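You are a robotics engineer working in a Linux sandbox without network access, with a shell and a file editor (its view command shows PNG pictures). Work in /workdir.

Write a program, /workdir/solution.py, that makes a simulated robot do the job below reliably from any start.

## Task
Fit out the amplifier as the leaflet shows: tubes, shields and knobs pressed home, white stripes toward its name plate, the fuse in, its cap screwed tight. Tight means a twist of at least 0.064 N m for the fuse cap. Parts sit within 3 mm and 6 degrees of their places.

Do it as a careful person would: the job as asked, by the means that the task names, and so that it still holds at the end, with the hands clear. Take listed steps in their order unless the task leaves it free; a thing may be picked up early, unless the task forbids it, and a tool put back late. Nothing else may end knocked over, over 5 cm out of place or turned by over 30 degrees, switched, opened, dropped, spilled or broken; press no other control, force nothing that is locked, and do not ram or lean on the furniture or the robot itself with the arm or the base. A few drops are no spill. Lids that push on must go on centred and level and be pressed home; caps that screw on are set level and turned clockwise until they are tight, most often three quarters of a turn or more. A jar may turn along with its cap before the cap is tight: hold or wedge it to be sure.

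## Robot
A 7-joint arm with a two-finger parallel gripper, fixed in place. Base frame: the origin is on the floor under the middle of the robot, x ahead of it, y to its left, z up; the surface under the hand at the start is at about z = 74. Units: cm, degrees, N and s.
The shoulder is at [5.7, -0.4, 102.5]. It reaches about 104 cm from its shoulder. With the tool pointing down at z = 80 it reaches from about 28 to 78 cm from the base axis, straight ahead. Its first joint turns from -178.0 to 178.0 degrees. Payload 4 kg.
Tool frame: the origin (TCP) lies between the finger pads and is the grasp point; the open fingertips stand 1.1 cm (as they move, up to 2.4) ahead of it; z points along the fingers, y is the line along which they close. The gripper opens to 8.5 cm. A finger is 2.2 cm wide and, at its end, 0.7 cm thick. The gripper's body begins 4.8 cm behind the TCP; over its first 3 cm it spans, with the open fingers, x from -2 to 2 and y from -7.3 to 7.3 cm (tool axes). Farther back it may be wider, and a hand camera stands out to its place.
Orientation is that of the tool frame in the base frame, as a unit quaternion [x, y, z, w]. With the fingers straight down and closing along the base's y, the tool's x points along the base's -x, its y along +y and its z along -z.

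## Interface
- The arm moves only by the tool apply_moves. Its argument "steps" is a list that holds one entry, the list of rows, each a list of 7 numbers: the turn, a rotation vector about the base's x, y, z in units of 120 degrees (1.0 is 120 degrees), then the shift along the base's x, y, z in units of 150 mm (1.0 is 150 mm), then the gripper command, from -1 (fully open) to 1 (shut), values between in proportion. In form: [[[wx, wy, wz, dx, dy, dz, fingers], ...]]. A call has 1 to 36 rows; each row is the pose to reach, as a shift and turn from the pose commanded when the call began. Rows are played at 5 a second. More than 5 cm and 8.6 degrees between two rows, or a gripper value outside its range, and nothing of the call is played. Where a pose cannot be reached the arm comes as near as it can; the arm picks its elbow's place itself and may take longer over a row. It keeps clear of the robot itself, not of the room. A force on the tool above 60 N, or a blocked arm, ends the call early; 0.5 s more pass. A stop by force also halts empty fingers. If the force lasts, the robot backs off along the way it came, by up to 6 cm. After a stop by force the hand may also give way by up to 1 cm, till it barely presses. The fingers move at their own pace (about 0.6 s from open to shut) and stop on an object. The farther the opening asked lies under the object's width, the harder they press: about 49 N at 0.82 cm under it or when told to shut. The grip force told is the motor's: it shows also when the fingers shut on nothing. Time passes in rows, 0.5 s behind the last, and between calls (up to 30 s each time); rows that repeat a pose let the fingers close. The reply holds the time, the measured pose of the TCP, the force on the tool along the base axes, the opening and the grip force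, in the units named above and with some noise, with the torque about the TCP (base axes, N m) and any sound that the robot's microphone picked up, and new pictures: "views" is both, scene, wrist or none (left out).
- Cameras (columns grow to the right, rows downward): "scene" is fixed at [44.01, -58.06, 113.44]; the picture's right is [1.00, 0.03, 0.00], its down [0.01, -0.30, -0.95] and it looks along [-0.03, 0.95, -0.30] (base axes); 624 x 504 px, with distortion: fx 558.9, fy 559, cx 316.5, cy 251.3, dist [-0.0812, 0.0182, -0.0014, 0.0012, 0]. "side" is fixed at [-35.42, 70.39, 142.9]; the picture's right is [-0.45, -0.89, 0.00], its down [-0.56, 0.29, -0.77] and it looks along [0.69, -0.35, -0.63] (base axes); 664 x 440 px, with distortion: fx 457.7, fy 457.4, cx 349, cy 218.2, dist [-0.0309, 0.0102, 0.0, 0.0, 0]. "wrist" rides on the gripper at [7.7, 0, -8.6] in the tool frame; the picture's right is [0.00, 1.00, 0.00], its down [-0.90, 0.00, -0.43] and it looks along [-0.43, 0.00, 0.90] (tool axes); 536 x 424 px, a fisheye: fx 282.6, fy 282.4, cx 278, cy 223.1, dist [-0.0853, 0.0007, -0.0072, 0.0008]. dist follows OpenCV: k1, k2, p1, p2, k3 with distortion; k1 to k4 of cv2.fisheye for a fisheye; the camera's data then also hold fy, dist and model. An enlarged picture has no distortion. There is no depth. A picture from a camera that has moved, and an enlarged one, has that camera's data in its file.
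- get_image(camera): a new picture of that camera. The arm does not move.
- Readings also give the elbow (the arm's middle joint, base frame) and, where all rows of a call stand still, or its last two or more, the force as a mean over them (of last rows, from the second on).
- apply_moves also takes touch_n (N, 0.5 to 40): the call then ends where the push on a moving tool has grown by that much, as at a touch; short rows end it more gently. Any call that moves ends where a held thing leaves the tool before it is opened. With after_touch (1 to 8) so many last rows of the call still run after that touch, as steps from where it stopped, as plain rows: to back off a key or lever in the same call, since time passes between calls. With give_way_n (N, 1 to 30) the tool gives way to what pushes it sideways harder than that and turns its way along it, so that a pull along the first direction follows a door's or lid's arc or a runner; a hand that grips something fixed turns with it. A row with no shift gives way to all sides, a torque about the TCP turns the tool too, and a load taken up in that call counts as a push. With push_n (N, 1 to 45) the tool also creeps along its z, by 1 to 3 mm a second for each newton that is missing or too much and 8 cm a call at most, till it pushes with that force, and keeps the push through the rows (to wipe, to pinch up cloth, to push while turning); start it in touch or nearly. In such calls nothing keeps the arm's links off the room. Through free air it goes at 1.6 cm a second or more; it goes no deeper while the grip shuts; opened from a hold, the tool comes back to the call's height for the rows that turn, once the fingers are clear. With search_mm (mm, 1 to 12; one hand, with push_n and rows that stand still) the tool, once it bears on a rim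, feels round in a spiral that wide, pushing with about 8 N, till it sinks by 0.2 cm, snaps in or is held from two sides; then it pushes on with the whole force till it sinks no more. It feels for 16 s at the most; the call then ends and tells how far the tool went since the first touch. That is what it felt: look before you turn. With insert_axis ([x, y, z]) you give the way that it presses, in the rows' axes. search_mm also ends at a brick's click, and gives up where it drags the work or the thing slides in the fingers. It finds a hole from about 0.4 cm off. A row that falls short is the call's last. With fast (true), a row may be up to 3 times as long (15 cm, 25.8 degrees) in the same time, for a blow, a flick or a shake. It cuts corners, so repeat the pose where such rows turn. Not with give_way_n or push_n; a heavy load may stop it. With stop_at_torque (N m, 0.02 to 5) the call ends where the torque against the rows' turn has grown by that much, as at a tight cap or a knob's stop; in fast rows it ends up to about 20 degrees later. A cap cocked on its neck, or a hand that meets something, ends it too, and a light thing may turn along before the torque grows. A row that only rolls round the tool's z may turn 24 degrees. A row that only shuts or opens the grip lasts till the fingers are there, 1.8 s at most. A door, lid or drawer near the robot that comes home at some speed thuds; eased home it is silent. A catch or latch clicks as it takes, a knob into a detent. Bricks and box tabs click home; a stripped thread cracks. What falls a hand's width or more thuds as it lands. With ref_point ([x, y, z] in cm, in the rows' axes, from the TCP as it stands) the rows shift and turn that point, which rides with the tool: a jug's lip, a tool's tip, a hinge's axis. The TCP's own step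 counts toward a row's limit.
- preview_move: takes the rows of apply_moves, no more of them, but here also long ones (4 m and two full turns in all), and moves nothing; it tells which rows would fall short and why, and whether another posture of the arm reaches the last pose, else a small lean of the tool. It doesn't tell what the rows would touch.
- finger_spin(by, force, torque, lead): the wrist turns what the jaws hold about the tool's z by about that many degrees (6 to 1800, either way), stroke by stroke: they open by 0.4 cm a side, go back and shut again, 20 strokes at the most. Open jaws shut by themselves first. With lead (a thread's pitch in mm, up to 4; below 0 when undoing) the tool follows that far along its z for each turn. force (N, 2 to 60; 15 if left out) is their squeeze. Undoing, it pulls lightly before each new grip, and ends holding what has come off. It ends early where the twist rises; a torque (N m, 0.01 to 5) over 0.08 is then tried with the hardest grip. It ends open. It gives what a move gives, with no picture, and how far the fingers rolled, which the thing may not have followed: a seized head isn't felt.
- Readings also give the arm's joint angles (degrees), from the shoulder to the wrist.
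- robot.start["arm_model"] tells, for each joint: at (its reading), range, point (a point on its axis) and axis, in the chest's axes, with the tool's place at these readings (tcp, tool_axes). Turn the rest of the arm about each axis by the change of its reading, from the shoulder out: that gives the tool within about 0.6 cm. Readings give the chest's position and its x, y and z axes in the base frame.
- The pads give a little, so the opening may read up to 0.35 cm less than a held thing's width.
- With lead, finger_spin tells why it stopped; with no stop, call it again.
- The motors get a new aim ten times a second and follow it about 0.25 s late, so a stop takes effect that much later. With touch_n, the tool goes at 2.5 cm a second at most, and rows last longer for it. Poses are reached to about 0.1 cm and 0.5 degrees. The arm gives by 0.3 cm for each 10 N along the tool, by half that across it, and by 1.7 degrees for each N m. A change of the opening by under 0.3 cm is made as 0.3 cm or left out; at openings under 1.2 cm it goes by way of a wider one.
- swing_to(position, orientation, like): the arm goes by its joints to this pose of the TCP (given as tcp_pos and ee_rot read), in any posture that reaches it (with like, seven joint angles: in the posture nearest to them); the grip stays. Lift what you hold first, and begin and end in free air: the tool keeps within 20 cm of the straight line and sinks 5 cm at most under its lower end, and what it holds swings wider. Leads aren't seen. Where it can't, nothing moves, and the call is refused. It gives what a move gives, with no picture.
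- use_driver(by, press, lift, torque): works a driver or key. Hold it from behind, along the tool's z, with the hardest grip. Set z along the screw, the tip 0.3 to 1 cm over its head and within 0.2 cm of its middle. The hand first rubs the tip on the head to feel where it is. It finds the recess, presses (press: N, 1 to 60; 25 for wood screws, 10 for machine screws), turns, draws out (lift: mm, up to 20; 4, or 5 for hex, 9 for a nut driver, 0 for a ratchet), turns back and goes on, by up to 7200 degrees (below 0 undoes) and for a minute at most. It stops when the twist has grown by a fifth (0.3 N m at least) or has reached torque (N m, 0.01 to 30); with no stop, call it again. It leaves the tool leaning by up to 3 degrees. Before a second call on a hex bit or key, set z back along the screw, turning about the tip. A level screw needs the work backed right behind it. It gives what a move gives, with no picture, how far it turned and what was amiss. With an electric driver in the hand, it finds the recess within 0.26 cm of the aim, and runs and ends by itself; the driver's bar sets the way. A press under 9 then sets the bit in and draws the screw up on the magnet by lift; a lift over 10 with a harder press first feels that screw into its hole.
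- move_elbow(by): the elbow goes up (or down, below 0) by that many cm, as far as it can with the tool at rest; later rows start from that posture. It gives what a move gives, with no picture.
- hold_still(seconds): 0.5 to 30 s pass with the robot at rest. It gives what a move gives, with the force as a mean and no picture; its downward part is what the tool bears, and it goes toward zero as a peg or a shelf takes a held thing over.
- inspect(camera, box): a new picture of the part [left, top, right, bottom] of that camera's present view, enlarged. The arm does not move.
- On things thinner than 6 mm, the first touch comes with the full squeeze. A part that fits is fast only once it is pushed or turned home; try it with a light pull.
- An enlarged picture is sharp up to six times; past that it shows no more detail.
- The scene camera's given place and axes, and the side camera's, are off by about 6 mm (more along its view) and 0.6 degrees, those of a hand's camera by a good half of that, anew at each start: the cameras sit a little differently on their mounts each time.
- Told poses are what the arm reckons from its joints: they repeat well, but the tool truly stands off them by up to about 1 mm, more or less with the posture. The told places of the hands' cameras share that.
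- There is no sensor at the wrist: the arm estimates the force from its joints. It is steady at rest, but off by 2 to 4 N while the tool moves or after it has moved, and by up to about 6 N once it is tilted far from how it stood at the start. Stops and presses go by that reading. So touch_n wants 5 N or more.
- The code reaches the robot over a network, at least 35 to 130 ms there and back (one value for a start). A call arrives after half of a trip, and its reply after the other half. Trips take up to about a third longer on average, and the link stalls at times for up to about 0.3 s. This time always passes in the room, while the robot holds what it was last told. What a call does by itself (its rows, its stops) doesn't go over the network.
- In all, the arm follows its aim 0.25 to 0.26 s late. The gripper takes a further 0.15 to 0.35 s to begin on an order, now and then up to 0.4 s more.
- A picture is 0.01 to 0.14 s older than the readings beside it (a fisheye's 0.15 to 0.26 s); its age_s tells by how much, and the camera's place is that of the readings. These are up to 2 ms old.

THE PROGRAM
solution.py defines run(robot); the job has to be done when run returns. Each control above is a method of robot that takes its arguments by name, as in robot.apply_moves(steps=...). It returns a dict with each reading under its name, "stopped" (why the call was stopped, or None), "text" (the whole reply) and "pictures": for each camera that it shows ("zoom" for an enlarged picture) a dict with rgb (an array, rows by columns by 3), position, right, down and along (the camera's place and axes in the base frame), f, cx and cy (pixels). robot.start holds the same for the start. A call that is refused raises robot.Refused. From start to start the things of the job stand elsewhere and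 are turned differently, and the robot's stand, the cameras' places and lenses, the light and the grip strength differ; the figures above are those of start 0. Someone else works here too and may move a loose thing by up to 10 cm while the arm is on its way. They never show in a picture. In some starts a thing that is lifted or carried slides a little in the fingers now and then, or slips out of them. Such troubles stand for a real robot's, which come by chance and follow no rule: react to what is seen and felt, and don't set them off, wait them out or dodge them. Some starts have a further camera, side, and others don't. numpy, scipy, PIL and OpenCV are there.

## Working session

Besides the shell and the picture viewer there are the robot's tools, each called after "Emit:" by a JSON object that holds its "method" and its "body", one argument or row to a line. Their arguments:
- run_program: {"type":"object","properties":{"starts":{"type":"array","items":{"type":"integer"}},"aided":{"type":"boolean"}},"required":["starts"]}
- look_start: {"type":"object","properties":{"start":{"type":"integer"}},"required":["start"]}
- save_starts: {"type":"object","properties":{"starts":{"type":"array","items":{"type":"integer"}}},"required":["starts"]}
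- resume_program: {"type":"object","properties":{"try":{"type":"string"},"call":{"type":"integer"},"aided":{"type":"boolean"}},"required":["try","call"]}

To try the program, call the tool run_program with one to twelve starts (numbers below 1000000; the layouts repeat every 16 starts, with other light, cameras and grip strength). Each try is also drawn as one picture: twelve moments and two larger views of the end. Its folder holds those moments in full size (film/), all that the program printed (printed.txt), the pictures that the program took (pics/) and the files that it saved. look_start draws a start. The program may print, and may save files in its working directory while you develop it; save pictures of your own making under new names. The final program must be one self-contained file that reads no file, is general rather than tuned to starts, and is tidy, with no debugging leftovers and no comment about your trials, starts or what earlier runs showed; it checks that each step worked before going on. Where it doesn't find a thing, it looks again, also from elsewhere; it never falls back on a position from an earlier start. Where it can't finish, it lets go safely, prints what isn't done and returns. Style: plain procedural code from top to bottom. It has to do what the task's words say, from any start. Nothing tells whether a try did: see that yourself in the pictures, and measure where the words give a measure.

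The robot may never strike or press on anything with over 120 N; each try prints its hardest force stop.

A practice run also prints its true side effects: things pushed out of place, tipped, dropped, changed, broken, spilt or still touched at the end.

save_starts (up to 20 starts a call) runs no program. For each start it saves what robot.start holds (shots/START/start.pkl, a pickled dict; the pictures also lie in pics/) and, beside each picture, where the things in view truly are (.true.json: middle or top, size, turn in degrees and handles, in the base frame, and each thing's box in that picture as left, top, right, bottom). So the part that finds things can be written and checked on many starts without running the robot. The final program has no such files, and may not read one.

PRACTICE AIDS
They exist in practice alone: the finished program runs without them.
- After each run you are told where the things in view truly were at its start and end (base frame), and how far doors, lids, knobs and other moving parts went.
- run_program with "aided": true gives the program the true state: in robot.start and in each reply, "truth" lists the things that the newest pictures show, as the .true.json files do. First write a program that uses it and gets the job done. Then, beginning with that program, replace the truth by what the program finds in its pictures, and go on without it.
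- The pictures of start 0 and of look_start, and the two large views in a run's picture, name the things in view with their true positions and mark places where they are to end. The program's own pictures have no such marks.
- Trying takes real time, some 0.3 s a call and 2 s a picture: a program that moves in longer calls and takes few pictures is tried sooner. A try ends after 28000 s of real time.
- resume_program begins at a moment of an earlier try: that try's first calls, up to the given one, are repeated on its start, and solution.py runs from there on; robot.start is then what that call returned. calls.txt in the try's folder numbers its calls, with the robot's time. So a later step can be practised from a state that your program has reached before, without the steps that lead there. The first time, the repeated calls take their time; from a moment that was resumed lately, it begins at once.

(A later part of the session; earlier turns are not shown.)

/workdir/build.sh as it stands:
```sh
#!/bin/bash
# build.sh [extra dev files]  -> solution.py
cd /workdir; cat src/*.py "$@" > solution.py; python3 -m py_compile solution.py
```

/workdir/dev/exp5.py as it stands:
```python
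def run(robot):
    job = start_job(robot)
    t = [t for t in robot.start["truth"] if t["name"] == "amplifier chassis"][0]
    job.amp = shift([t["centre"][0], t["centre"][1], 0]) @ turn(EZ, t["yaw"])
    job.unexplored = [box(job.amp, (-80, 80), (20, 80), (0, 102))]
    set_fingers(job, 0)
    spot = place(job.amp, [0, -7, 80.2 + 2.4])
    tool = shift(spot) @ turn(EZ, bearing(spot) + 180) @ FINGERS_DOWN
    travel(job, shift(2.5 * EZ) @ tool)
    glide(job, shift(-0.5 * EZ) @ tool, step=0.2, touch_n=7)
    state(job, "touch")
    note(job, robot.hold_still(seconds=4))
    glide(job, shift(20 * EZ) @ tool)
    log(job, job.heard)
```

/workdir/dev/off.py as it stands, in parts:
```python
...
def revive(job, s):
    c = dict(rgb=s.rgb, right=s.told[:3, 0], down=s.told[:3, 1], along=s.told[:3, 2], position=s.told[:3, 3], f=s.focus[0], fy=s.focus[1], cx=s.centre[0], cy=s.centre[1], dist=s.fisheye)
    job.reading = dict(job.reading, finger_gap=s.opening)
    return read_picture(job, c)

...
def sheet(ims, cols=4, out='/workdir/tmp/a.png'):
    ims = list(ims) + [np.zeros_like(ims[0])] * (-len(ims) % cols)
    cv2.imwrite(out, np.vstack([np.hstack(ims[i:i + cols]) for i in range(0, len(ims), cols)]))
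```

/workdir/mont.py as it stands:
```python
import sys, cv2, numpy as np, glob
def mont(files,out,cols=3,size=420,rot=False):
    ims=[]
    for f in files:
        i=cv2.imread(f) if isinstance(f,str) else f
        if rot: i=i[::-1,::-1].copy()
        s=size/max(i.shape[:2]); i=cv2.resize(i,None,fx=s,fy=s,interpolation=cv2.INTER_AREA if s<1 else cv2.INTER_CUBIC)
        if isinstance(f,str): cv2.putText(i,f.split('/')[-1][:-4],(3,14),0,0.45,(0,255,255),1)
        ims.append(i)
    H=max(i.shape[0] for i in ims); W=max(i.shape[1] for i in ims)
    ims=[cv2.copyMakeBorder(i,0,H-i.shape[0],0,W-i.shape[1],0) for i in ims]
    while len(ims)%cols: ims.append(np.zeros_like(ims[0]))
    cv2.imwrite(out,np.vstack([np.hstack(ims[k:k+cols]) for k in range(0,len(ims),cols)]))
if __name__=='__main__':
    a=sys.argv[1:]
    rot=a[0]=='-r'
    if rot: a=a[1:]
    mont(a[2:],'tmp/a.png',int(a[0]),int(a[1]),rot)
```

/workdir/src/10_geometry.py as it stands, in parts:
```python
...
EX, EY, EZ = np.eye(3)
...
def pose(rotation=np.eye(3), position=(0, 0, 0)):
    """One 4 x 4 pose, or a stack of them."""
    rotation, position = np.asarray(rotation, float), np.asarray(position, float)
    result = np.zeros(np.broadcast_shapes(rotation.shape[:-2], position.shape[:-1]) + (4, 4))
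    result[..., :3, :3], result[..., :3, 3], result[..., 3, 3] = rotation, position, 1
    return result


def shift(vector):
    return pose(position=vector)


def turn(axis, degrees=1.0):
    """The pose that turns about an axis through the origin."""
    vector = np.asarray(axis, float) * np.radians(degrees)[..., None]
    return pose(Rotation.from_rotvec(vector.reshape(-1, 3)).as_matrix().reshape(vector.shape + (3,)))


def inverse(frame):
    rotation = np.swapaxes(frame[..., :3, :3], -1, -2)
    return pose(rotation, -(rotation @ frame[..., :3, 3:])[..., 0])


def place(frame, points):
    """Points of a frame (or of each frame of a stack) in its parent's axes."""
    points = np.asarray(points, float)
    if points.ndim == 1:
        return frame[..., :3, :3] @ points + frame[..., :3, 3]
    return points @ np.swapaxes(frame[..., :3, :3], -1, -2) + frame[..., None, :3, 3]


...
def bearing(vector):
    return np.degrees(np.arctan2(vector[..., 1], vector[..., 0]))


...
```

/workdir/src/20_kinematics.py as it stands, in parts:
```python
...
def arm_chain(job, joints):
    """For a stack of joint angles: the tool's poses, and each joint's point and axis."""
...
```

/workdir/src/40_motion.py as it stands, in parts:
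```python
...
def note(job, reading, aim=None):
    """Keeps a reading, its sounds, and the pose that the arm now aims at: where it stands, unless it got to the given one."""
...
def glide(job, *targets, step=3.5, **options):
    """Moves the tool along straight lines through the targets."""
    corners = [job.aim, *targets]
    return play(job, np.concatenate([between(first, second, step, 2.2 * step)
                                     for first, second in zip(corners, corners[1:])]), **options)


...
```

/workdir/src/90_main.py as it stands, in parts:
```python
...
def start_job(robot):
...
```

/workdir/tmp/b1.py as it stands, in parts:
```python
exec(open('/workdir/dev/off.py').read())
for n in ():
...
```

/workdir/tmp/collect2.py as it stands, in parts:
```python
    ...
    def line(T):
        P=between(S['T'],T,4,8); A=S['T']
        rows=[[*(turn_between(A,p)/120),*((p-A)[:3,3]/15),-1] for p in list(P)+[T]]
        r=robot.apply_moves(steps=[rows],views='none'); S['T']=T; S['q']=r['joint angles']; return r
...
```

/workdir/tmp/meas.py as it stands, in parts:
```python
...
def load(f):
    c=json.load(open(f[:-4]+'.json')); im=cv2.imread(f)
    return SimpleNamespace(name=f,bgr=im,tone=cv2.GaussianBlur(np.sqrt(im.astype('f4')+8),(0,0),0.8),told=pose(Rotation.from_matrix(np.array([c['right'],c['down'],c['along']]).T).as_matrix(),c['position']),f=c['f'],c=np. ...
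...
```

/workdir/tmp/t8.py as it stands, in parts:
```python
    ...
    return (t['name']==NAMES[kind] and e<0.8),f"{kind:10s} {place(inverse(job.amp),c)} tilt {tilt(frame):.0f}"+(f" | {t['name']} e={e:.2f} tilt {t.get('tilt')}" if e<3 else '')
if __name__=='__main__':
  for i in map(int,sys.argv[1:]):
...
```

View /workdir/tmp/a.png

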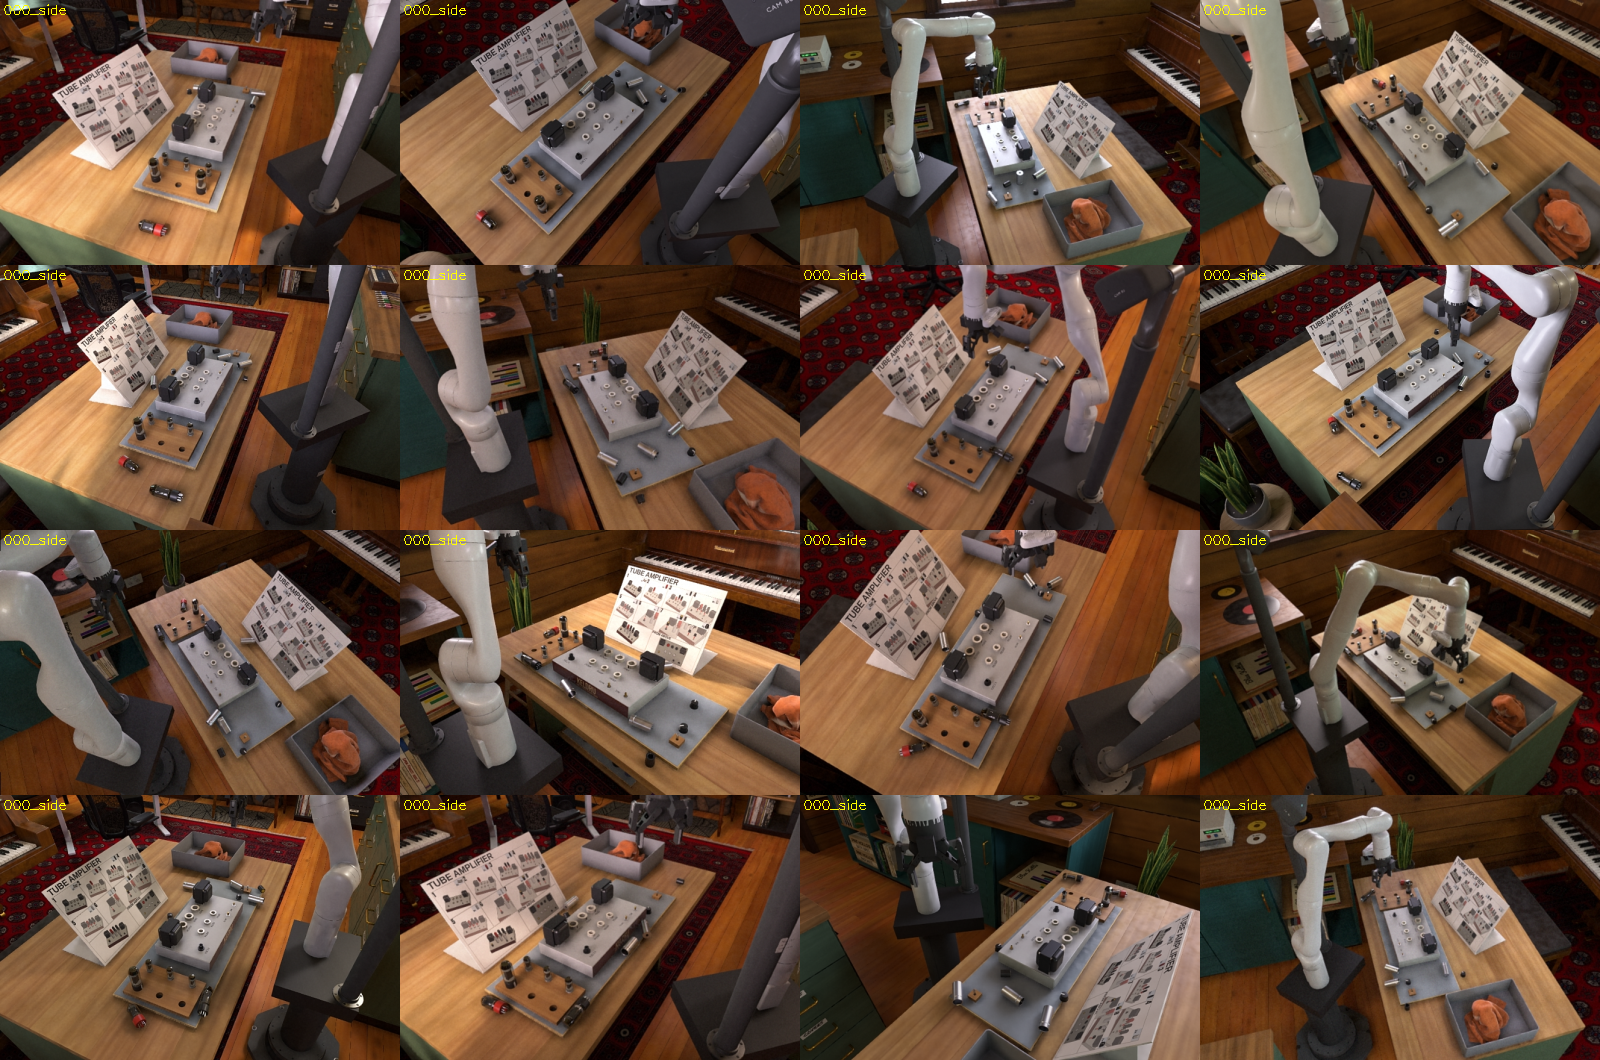

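```bash
cd /workdir && cat > tmp/b2.py <<'E'
exec(open('/workdir/dev/off.py').read())
def cam(n,name):
    c=json.load(open(f'shots/{n}/pics/000_{name}.json'))
    R=np.array([c['right'],c['down'],c['along']]).T
    return pose(R,c['position']), np.array([[c['f'],0,c['cx']],[0,c.get('fy',c['f']),c['cy']],[0,0,1]]), np.array(c['dist'])
def amp(n):
    for name in ('scene','side','wrist'):
        t=json.load(open(f'shots/{n}/pics/000_{name}.true.json'))
        t=t if isinstance(t,list) else t.get('things',t)
        for x in t:
            if x['name']=='amplifier chassis': return shift([x['centre'][0],x['centre'][1],0])@turn(EZ,x['yaw'])
def proj(n,name,pts):
    T,K,D=cam(n,name); l=place(inverse(T),np.array(pts,float))
    return cv2.projectPoints(l,np.zeros(3),np.zeros(3),K,D)[0][:,0], l[:,2]
if __name__=='__main__':
    for n in range(16):
        a=amp(n); print(n, a[:2,3], round(bearing(a[:3,0])), 'robot base axis in amp', place(inverse(a),[6,0,0])[:2])
    ims=[]
    for n,name in ((2,'side'),(11,'side'),(14,'side'),(15,'side'),(9,'side'),(4,'scene')):
        im=cv2.imread(f'shots/{n}/pics/000_{name}.png'); im=cv2.convertScaleAbs(im,alpha=1.4)
        c=np.zeros((510,670,3),np.uint8); c[:im.shape[0],:im.shape[1]]=im
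        for x in range(0,670,50): cv2.line(c,(x,0),(x,6),(0,255,255)); cv2.putText(c,str(x),(x,16),0,0.35,(0,255,255))
        for y in range(0,510,50): cv2.line(c,(0,y),(6,y),(0,255,255)); cv2.putText(c,str(y),(7,y+4),0,0.35,(0,255,255))
        ims.append(c)
    sheet(ims,2)
E
python3 tmp/b2.py
```

```text
0 [40.7 32.2] -45 robot base axis in amp [ -1.77 -47.31]
1 [30.  42.8] -45 robot base axis in amp [ 13.29 -47.23]
2 [30.  42.8] -45 robot base axis in amp [ 13.29 -47.23]
3 [30.  42.8] -45 robot base axis in amp [ 13.29 -47.23]
4 [30.1 42.8] -45 robot base axis in amp [ 13.22 -47.31]
5 [51.5  9. ] -90 robot base axis in amp [  9.  -45.5]
6 [41.5 -1. ] -90 robot base axis in amp [ -1.  -35.5]
7 [ 32.2 -40.7] -135 robot base axis in amp [-10.25 -47.31]Traceback (most recent call last):
  File "/workdir/tmp/b2.py", line 17, in <module>
    a=amp(n); print(n, a[:2,3], round(bearing(a[:3,0])), 'robot base axis in amp', place(inverse(a),[6,0,0])[:2])
                       ~^^^^^^
TypeError: 'NoneType' object is not subscriptable
```

View /workdir/tmp/a.png

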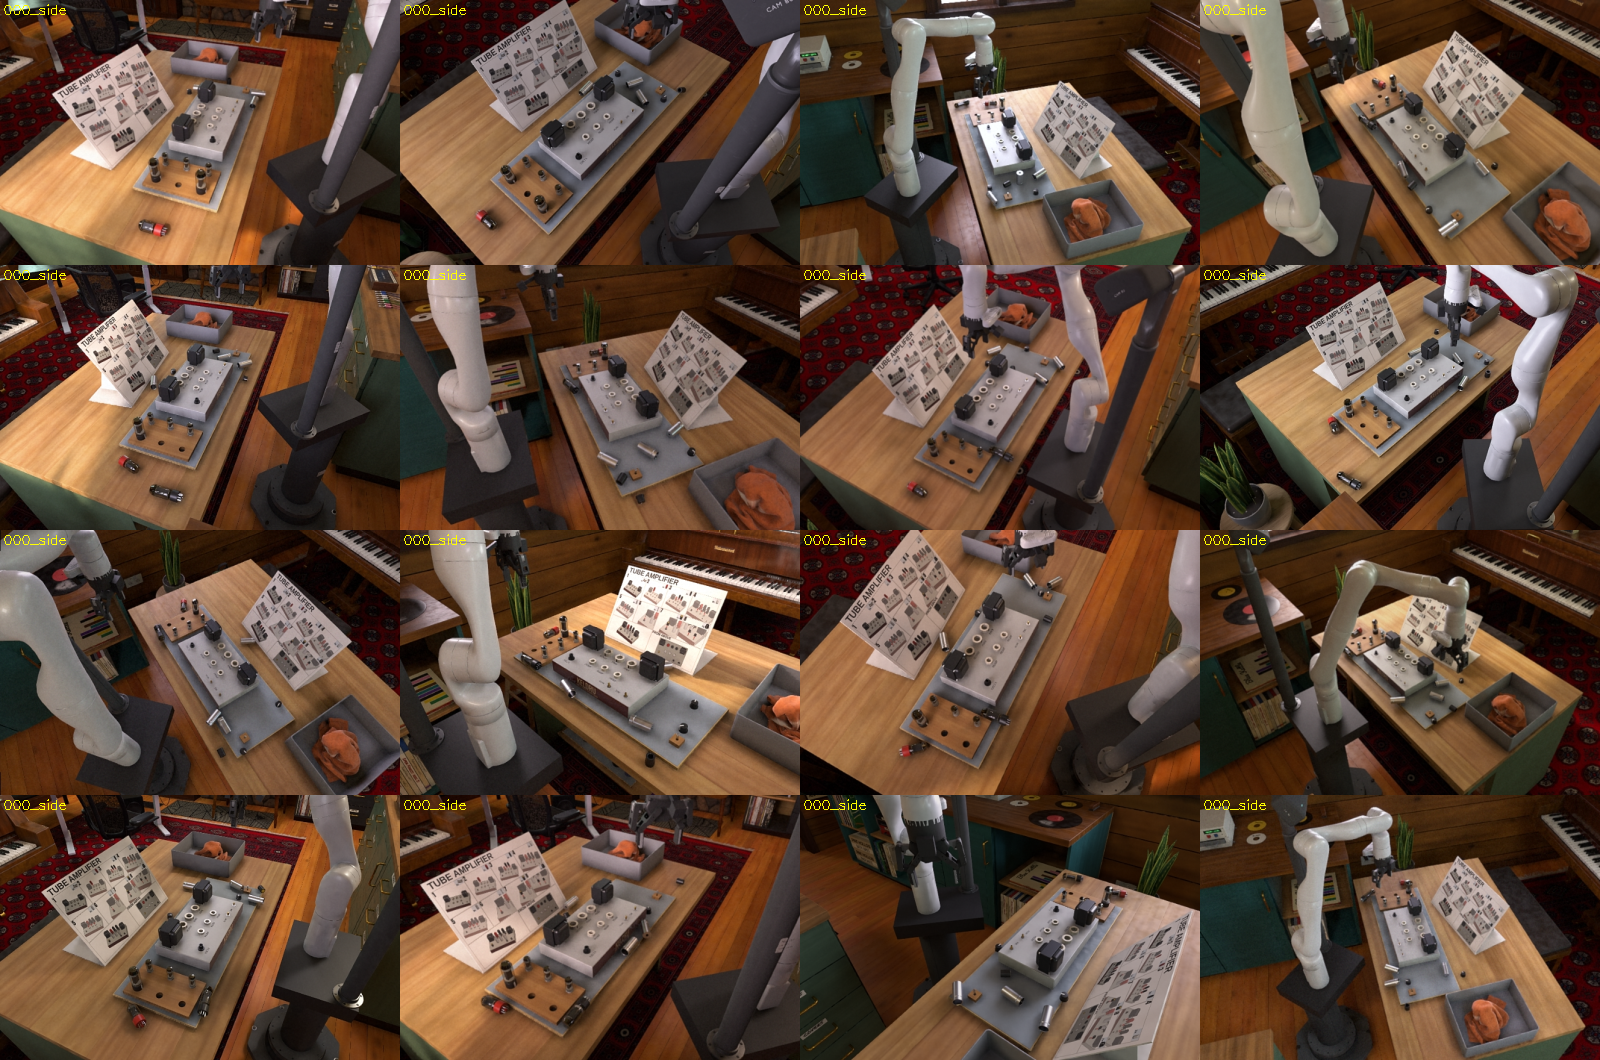

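```bash
cd /workdir && python3 - <<'E'
s=open('tmp/b2.py').read()
a=s.index('def amp(n):'); b=s.index('def proj')
s=s[:a]+'''def amp(n):
    fs=sorted(glob.glob(f'runs/0*_start{n}/stock.pkl'))
    if fs:
        a=pickle.load(open(fs[-1],'rb'))['amp']; return shift(a[:3,3]*[1,1,0])@turn(EZ,round(bearing(a[:3,0])))
    return shift([32.2,-40.7,0])@turn(EZ,-135)
'''+s[b:]
open('tmp/b2.py','w').write(s)
E
python3 tmp/b2.py
```

```text
0 [40.7  32.18] -45 robot base axis in amp [ -1.79 -47.29]
1 [30.09 42.76] -45 robot base axis in amp [ 13.2  -47.27]
2 [30.07 42.85] -45 robot base axis in amp [ 13.28 -47.32]
3 [30.09 42.88] -45 robot base axis in amp [ 13.28 -47.35]
4 [30.08 42.86] -45 robot base axis in amp [ 13.28 -47.34]
5 [51.46  9.12] -90 robot base axis in amp [  9.12 -45.46]
6 [41.41 -1.02] -90 robot base axis in amp [ -1.02 -35.41]
7 [ 32.2 -40.7] -135 robot base axis in amp [-10.25 -47.31]
8 [30.   42.84] -45 robot base axis in amp [ 13.32 -47.26]
9 [46.54 -1.05] -90 robot base axis in amp [ -1.05 -40.54]
10 [40.65 39.33] -45 robot base axis in amp [  3.31 -52.31]
11 [46.42  4.1 ] -90 robot base axis in amp [  4.1  -40.42]
12 [46.6   9.09] -90 robot base axis in amp [  9.09 -40.6 ]
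13 [40.79 39.28] -45 robot base axis in amp [  3.18 -52.38]
14 [37.1  42.86] -45 robot base axis in amp [  8.32 -52.3 ]
15 [30.12 42.78] -45 robot base axis in amp [ 13.19 -47.31]
```

View /workdir/tmp/a.png

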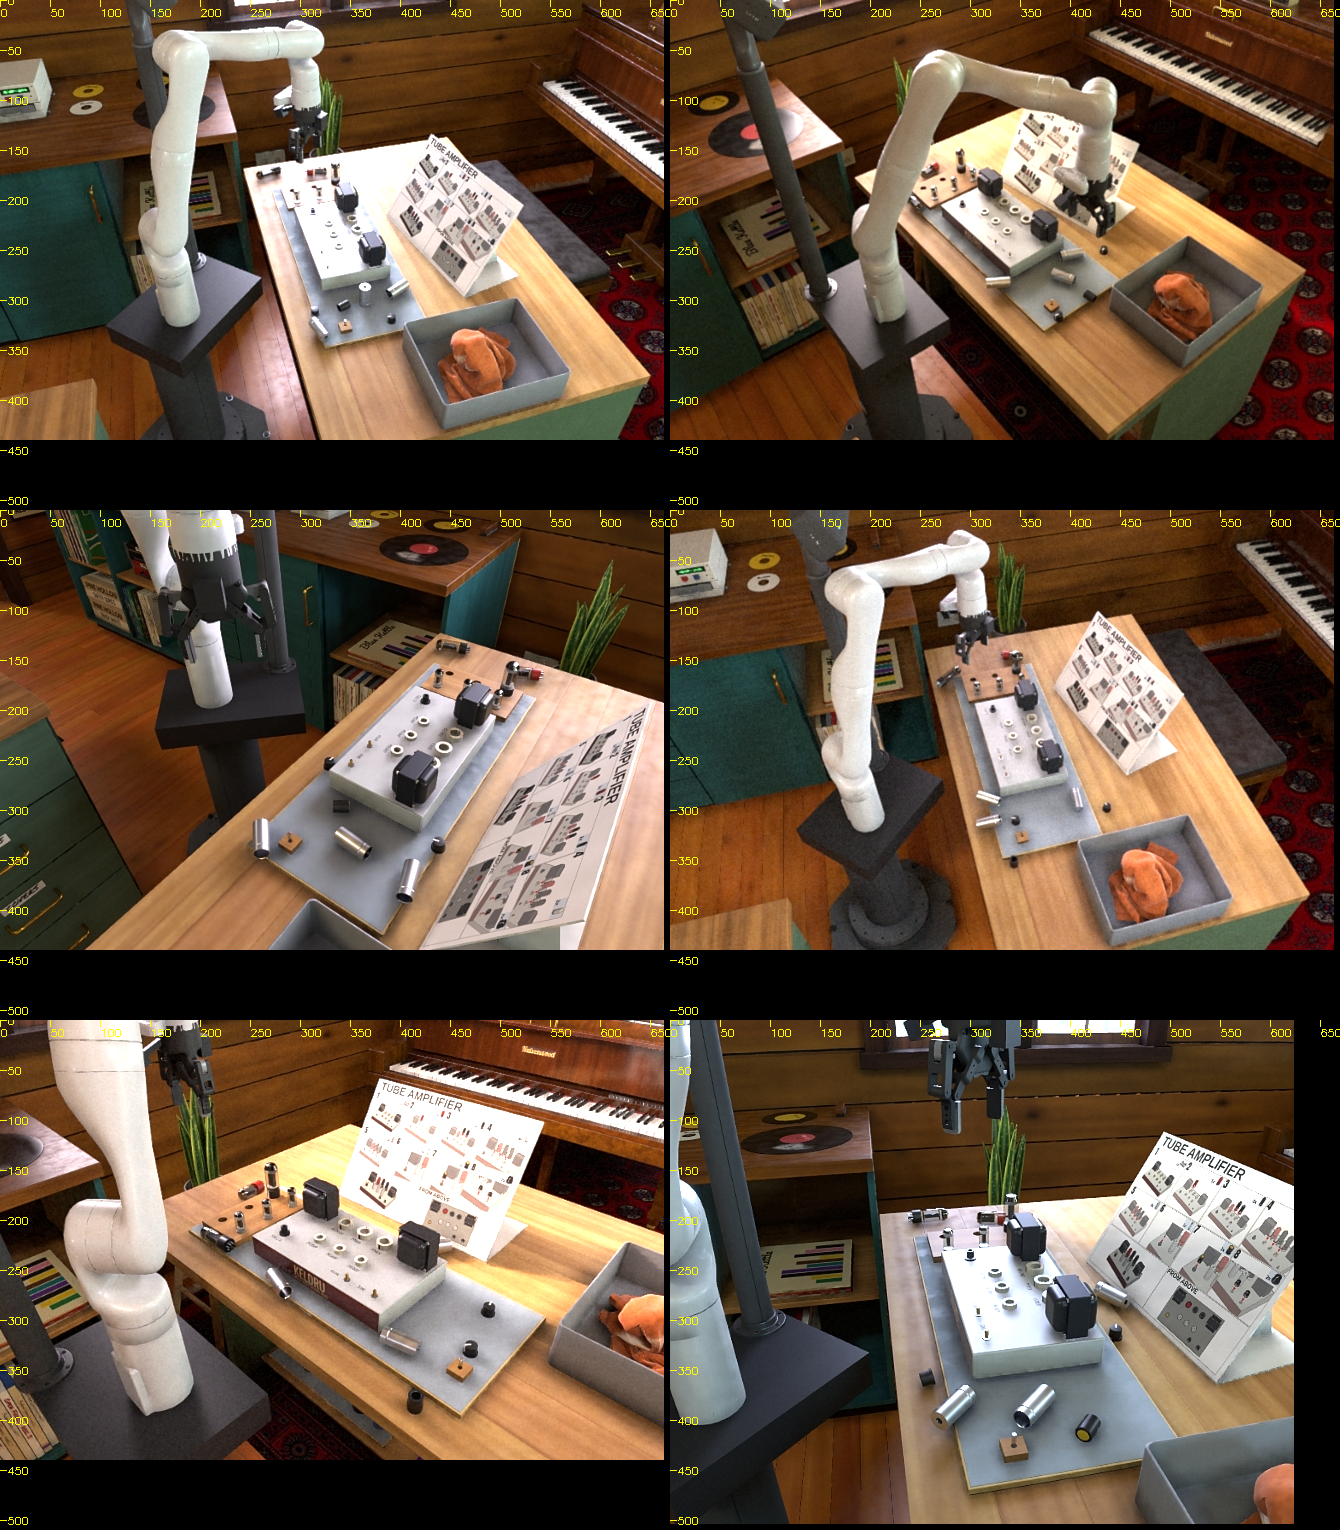

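```bash
cd /workdir && cat > tmp/b3.py <<'E'
__name__='x'
exec(open('/workdir/tmp/b2.py').read())
def tri(obs, in_amp=True, x0=(0,0,90)):
    def f(p): return np.concatenate([proj(n,c,[place(amp(n),p) if in_amp else p])[0][0]-uv for n,c,uv in obs])
    r=least_squares(f,x0); return r.x, np.round(r.fun)
print('cab near',*tri([(2,'side',(237,122)),(11,'side',(176,143)),(14,'side',(444,82)),(15,'side',(258,102)),(9,'side',(103,143)),(4,'scene',(201,144))],x0=(-55,-30,95)))
print('cab far',*tri([(14,'side',(520,30)),(4,'scene',(198,86))],x0=(-95,-30,95)))
print('table fl',*tri([(2,'side',(244,168)),(11,'side',(185,177)),(14,'side',(435,125)),(4,'scene',(209,194)),(15,'side',(255,140))],x0=(-55,-20,74)))
print('table br',*tri([(2,'side',(650,377)),(11,'side',(635,270)),(15,'side',(640,385))],x0=(75,50,74)))
print('mast base',*tri([(11,'side',(150,288)),(14,'side',(284,155)),(4,'scene',(90,302)),(9,'side',(48,345))],False,x0=(-10,10,75)))
print('file cab',*tri([(2,'side',(92,380)),(15,'side',(120,390))],x0=(50,-70,90)))
print('plant top',*tri([(2,'side',(326,80)),(15,'side',(335,30)),(14,'side',(612,50)),(4,'scene',(330,85))],x0=(-80,0,100)))
ims=[]
for n,name in ((11,'side'),(6,'side'),(1,'side'),(15,'side')):
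    im=cv2.convertScaleAbs(cv2.imread(f'shots/{n}/pics/000_{name}.png'),alpha=1.4)
    for z in range(75,190,10):
        uv,d=proj(n,name,[[-11,14,z]])
        if d[0]>5 and np.abs(uv).max()<900: cv2.circle(im,tuple(uv[0].astype(int).tolist()),2,(0,255,0),-1); cv2.putText(im,str(z),tuple(uv[0].astype(int).tolist()),0,0.35,(0,255,0))
    ims.append(cv2.resize(im,(664,440)))
sheet(ims,2)
E
python3 tmp/b3.py
```

```text
cab near [-56.1  -20.97  87.85] [  3.  12.  -3.  -4.   5.  -9. -11.   2.   4.  -0.   3.   1.]
cab far [-113.3   -20.24   88.39] [ -2. -10.   4.   9.]
table fl [-51.45 -20.88  75.58] [ 1.  3.  2. -1.  1. -7. -0.  4. -1. -0.]
table br [65.85 59.3  73.72] [ 2.  2. -0. -3. -2.  0.]
mast base [-5.42 17.89 74.74] [-0. -2. -3. -4.  2.  4. -1.  0.]
file cab [ 41.96 -64.81  89.2 ] [ 3.  0. -4.  0.]
plant top [-79.14  16.17  95.93] [-1. -6.  0.  4.  0. -0.  0.  2.]
```

View /workdir/tmp/a.png

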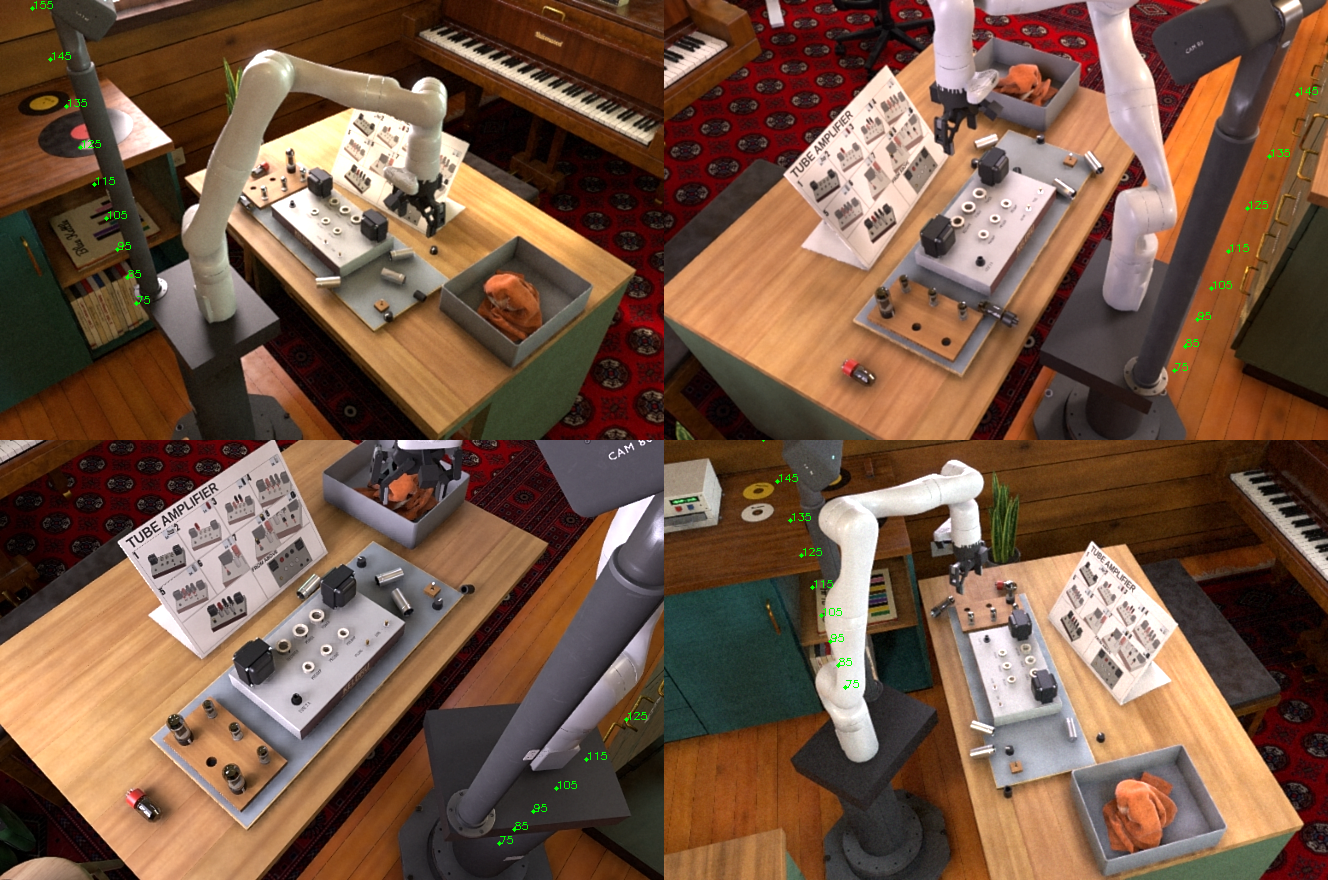

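```bash
cd /workdir && cat > tmp/b4.py <<'E'
__name__='x'
exec(open('/workdir/tmp/b2.py').read())
def onplane(n,c,uv,z):
    r=least_squares(lambda p: proj(n,c,[place(amp(n),[p[0],p[1],z])])[0][0]-uv,[-50,-20]); return r.x
for n,c,uv in [(2,'side',(237,122)),(11,'side',(176,143)),(14,'side',(444,82)),(15,'side',(258,102)),(9,'side',(103,143)),(4,'scene',(201,144))]: print('cab',n,onplane(n,c,uv,88),onplane(n,c,uv,90))
for n,c,uv in [(2,'side',(244,168)),(11,'side',(185,177)),(14,'side',(435,125)),(4,'scene',(209,194)),(15,'side',(255,140))]: print('table',n,onplane(n,c,uv,74))
ims=[]
for n in range(16):
  for name in ('side','scene'):
    uv,d=proj(n,name,place(amp(n),np.array([[-56,-21,88.]])))
    im=cv2.convertScaleAbs(cv2.imread(f'shots/{n}/pics/000_{name}.png'),alpha=1.5)
    if d[0]<10 or not (10<uv[0,0]<im.shape[1]-10 and 10<uv[0,1]<im.shape[0]-10): continue
    k=3; M=np.array([[k,0,150-k*uv[0,0]],[0,k,150-k*uv[0,1]]]); im=cv2.warpAffine(im,M,(300,300),flags=cv2.INTER_CUBIC)
    for pts in ([[-80,-21,88],[-56,-21,88],[-56,-45,88]],[[-54,10,74],[-54,-21,74],[-20,-21,74]]):
        u,_=proj(n,name,place(amp(n),np.array(pts,float))); u=(u@M[:,:2].T+M[:,2]).astype(np.int32)
        cv2.polylines(im,[u],False,(0,255,0),1)
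    cv2.putText(im,f'{n} {name}',(3,14),0,0.5,(0,255,255)); ims.append(im)
sheet(ims,5)
E
python3 tmp/b4.py
cat > dev/exp6.py <<'E'


def run(robot):
    job = start_job(robot)
    for j1 in (90, 100, 110, 122, 135):
        joints = np.array([[j1, 40, 0, 60, 0, 70, 0.0]])
        target = arm_chain(job, joints)[0][0]
        q = Rotation.from_matrix(target[:3, :3]).as_quat()
        try:
            r = robot.swing_to(position=target[:3, 3].tolist(), orientation=q.tolist(), like=joints[0].tolist())
            print(j1, np.round(target[:3, 3]), r["joint angles"], r["elbow"], r["stopped"], r["wrist_force"])
        except robot.Refused as e:
            print(j1, "refused", e)
    joints = np.array([[90, 40, 0, 60, 0, 70, 0.0]])
    target = arm_chain(job, joints)[0][0]
    note(job, robot.swing_to(position=target[:3, 3].tolist(), orientation=Rotation.from_matrix(target[:3, :3]).as_quat().tolist(), like=joints[0].tolist()))
    for j1 in (96, 102, 108, 114, 120, 126):
        target = arm_chain(job, np.array([[j1, 40, 0, 60, 0, 70, 0.0]]))[0][0]
        ok = glide(job, target, step=2)
        print(j1, ok, job.reading["joint angles"], job.reading["elbow"], job.reading["stopped"], job.reading["wrist_force"])
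E
./build.sh dev/common.py dev/exp6.py
```

```text
cab 2 [-65.18 -20.6 ] [-61.36 -20.9 ]
cab 11 [-53.37 -21.26] [-50.42 -22.33]
cab 14 [-49.74 -19.34] [-45.52 -17.59]
cab 15 [-56.15 -17.14] [-53.47 -17.34]
cab 9 [-56.4  -21.73] [-51.91 -23.18]
cab 4 [-56.57 -21.56] [-49.72 -21.52]
table 2 [-55.85 -20.9 ]
table 11 [-53.41 -20.81]
table 14 [-50.2  -20.51]
table 4 [-58.47 -20.72]
table 15 [-53.13 -20.29]
```

View /workdir/tmp/a.png

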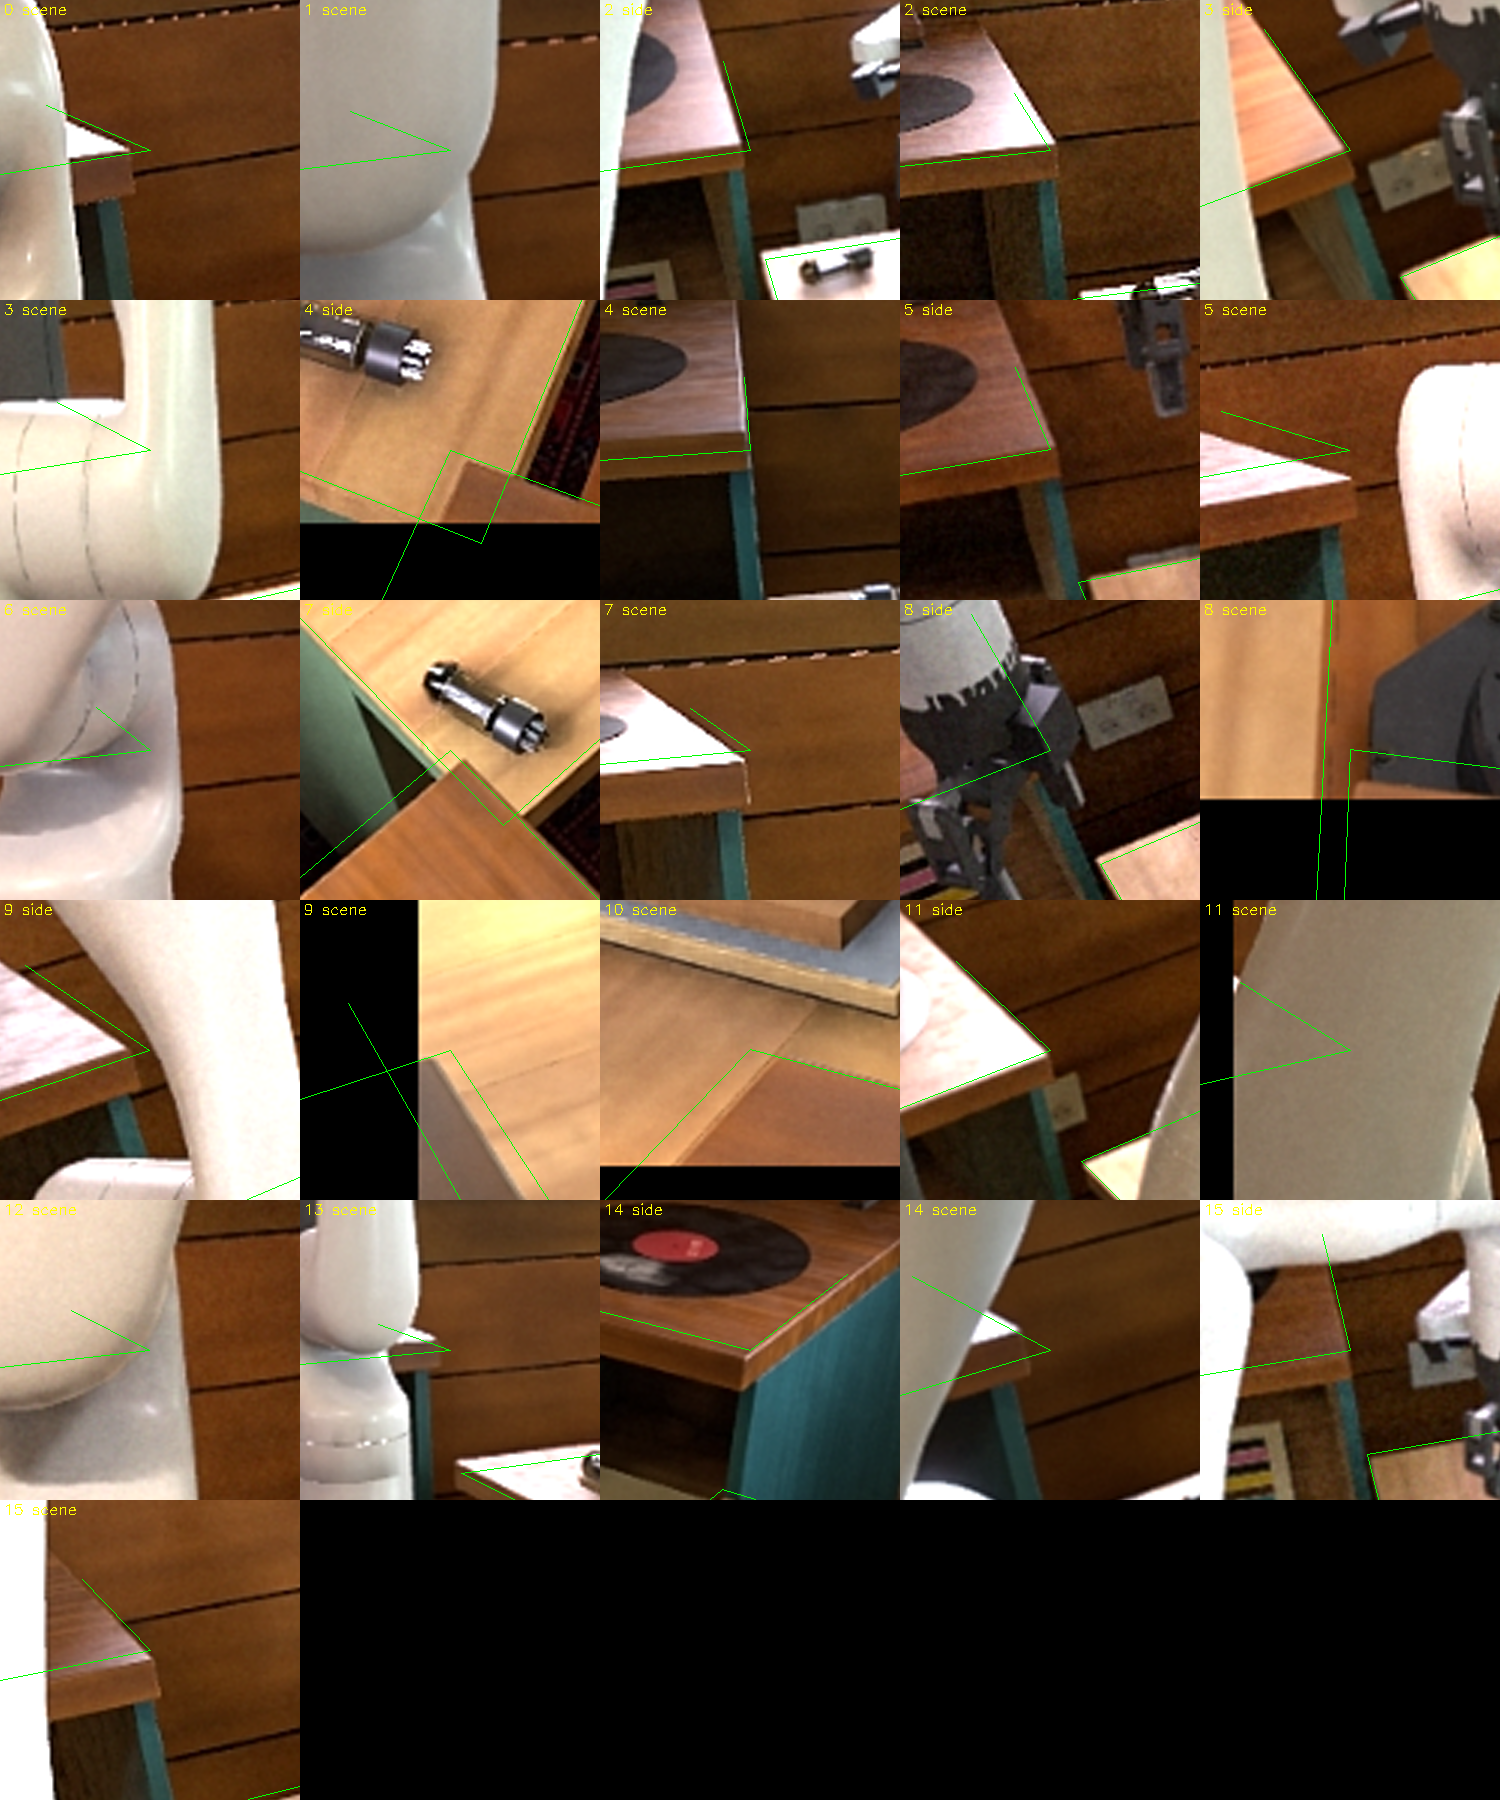

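Emit:
{"method": "run_program", "body": {
  "starts": [4],
  "aided": true
}}

```text
start 4: the program ran to its end; ended at 19 s after 12 calls; force stops 0; side effects: none; picture: runs/020_start4/film.png
truly, at the start (base frame, cm): glass fuse middle [47.0, 15.2, 76.8], turned -45.0 degrees; rectifier tube middle [4.5, 76.5, 75.6], turned 121.0 degrees; black power tube middle [-9.5, 69.2, 75.6], turned 138.0 degrees; black power tube middle [13.1, 70.4, 80.6], turned -45.0 degrees; small glass tube middle [7.4, 54.8, 78.7], turned -45.0 degrees; tube shield middle [45.7, 22.7, 76.6], turned -44.0 degrees; small glass tube middle [12.7, 60.1, 78.7], turned -45.0 degrees; tube shield middle [36.8, 16.6, 76.6], turned 14.0 degrees; small glass tube middle [18.0, 65.4, 78.7], turned -45.0 degrees; tube shield middle [42.4, 58.0, 75.4], turned -108.0 degrees; control knob middle [28.8, 20.8, 75.1], turned 112.0 degrees; control knob middle [47.4, 47.5, 74.9], turned -157.0 degrees; fuse cap middle [53.4, 23.1, 76.3], turned 9.0 degrees; amplifier chassis middle [30.1, 42.8, 81.2], turned -45.0 degrees; amplifier board middle [30.1, 42.8, 75.3], turned -45.0 degrees
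truly, at the end (base frame, cm): glass fuse middle [47.0, 15.2, 76.8], turned -45.0 degrees; rectifier tube middle [4.5, 76.5, 75.6], turned 121.0 degrees; black power tube middle [-9.5, 69.2, 75.6], turned 138.0 degrees; black power tube middle [13.1, 70.4, 80.6], turned -45.0 degrees; small glass tube middle [7.4, 54.8, 78.7], turned -45.0 degrees; tube shield middle [45.7, 22.7, 76.6], turned -44.0 degrees; small glass tube middle [12.7, 60.1, 78.7], turned -45.0 degrees; tube shield middle [36.8, 16.6, 76.6], turned 14.0 degrees; small glass tube middle [18.0, 65.4, 78.7], turned -45.0 degrees; tube shield middle [42.4, 58.0, 75.4], turned -108.0 degrees; control knob middle [28.8, 20.8, 75.1], turned 112.0 degrees; control knob middle [47.4, 47.5, 74.9], turned -157.0 degrees; fuse cap middle [53.4, 23.1, 76.3], turned 9.0 degrees; vinyl record middle [-55.4, 69.6, 88.1], turned -25.0 degrees
90 [ 6. 63. 99.] [90.1, 40.2, 0.0, 59.7, 0.3, 70.3, -0.1] [6.51, 27.11, 134.62] None [0.2, -1.2, 0.7]
100 [-5. 62. 99.] [99.6, 40.2, -1.1, 59.5, 0.9, 70.4, -0.6] [2.0, 26.91, 134.62] None [-1.3, -0.8, 0.7]
110 refused it found no way there; nothing moved
122 refused it found no way there; nothing moved
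135 refused it found no way there; nothing moved
96 True [95.1, 40.0, -1.4, 60.2, 0.9, 69.8, -0.3] [4.09, 26.99, 134.7] None [0.7, -0.5, 1.3]
102 True [100.2, 40.0, -3.3, 60.2, 2.3, 69.8, -1.0] [1.71, 26.69, 134.71] None [-0.7, 0.2, 0.5]
108 True [105.3, 40.1, -5.2, 60.1, 3.6, 69.9, -1.8] [-0.6, 26.19, 134.72] None [0.9, -0.4, 2.1]
114 True [107.4, 40.8, -13.9, 59.9, 10.0, 70.3, -5.8] [-1.59, 26.3, 134.39] None [0.1, -0.7, 1.3]
120 True [109.0, 42.1, -23.8, 59.6, 17.6, 71.4, -10.1] [-2.58, 26.69, 133.89] None [0.7, -1.5, 0.1]
126 True [111.6, 43.6, -32.5, 59.5, 24.5, 72.7, -14.0] [-3.99, 27.01, 133.21] None [-0.5, -0.4, -0.2]
```

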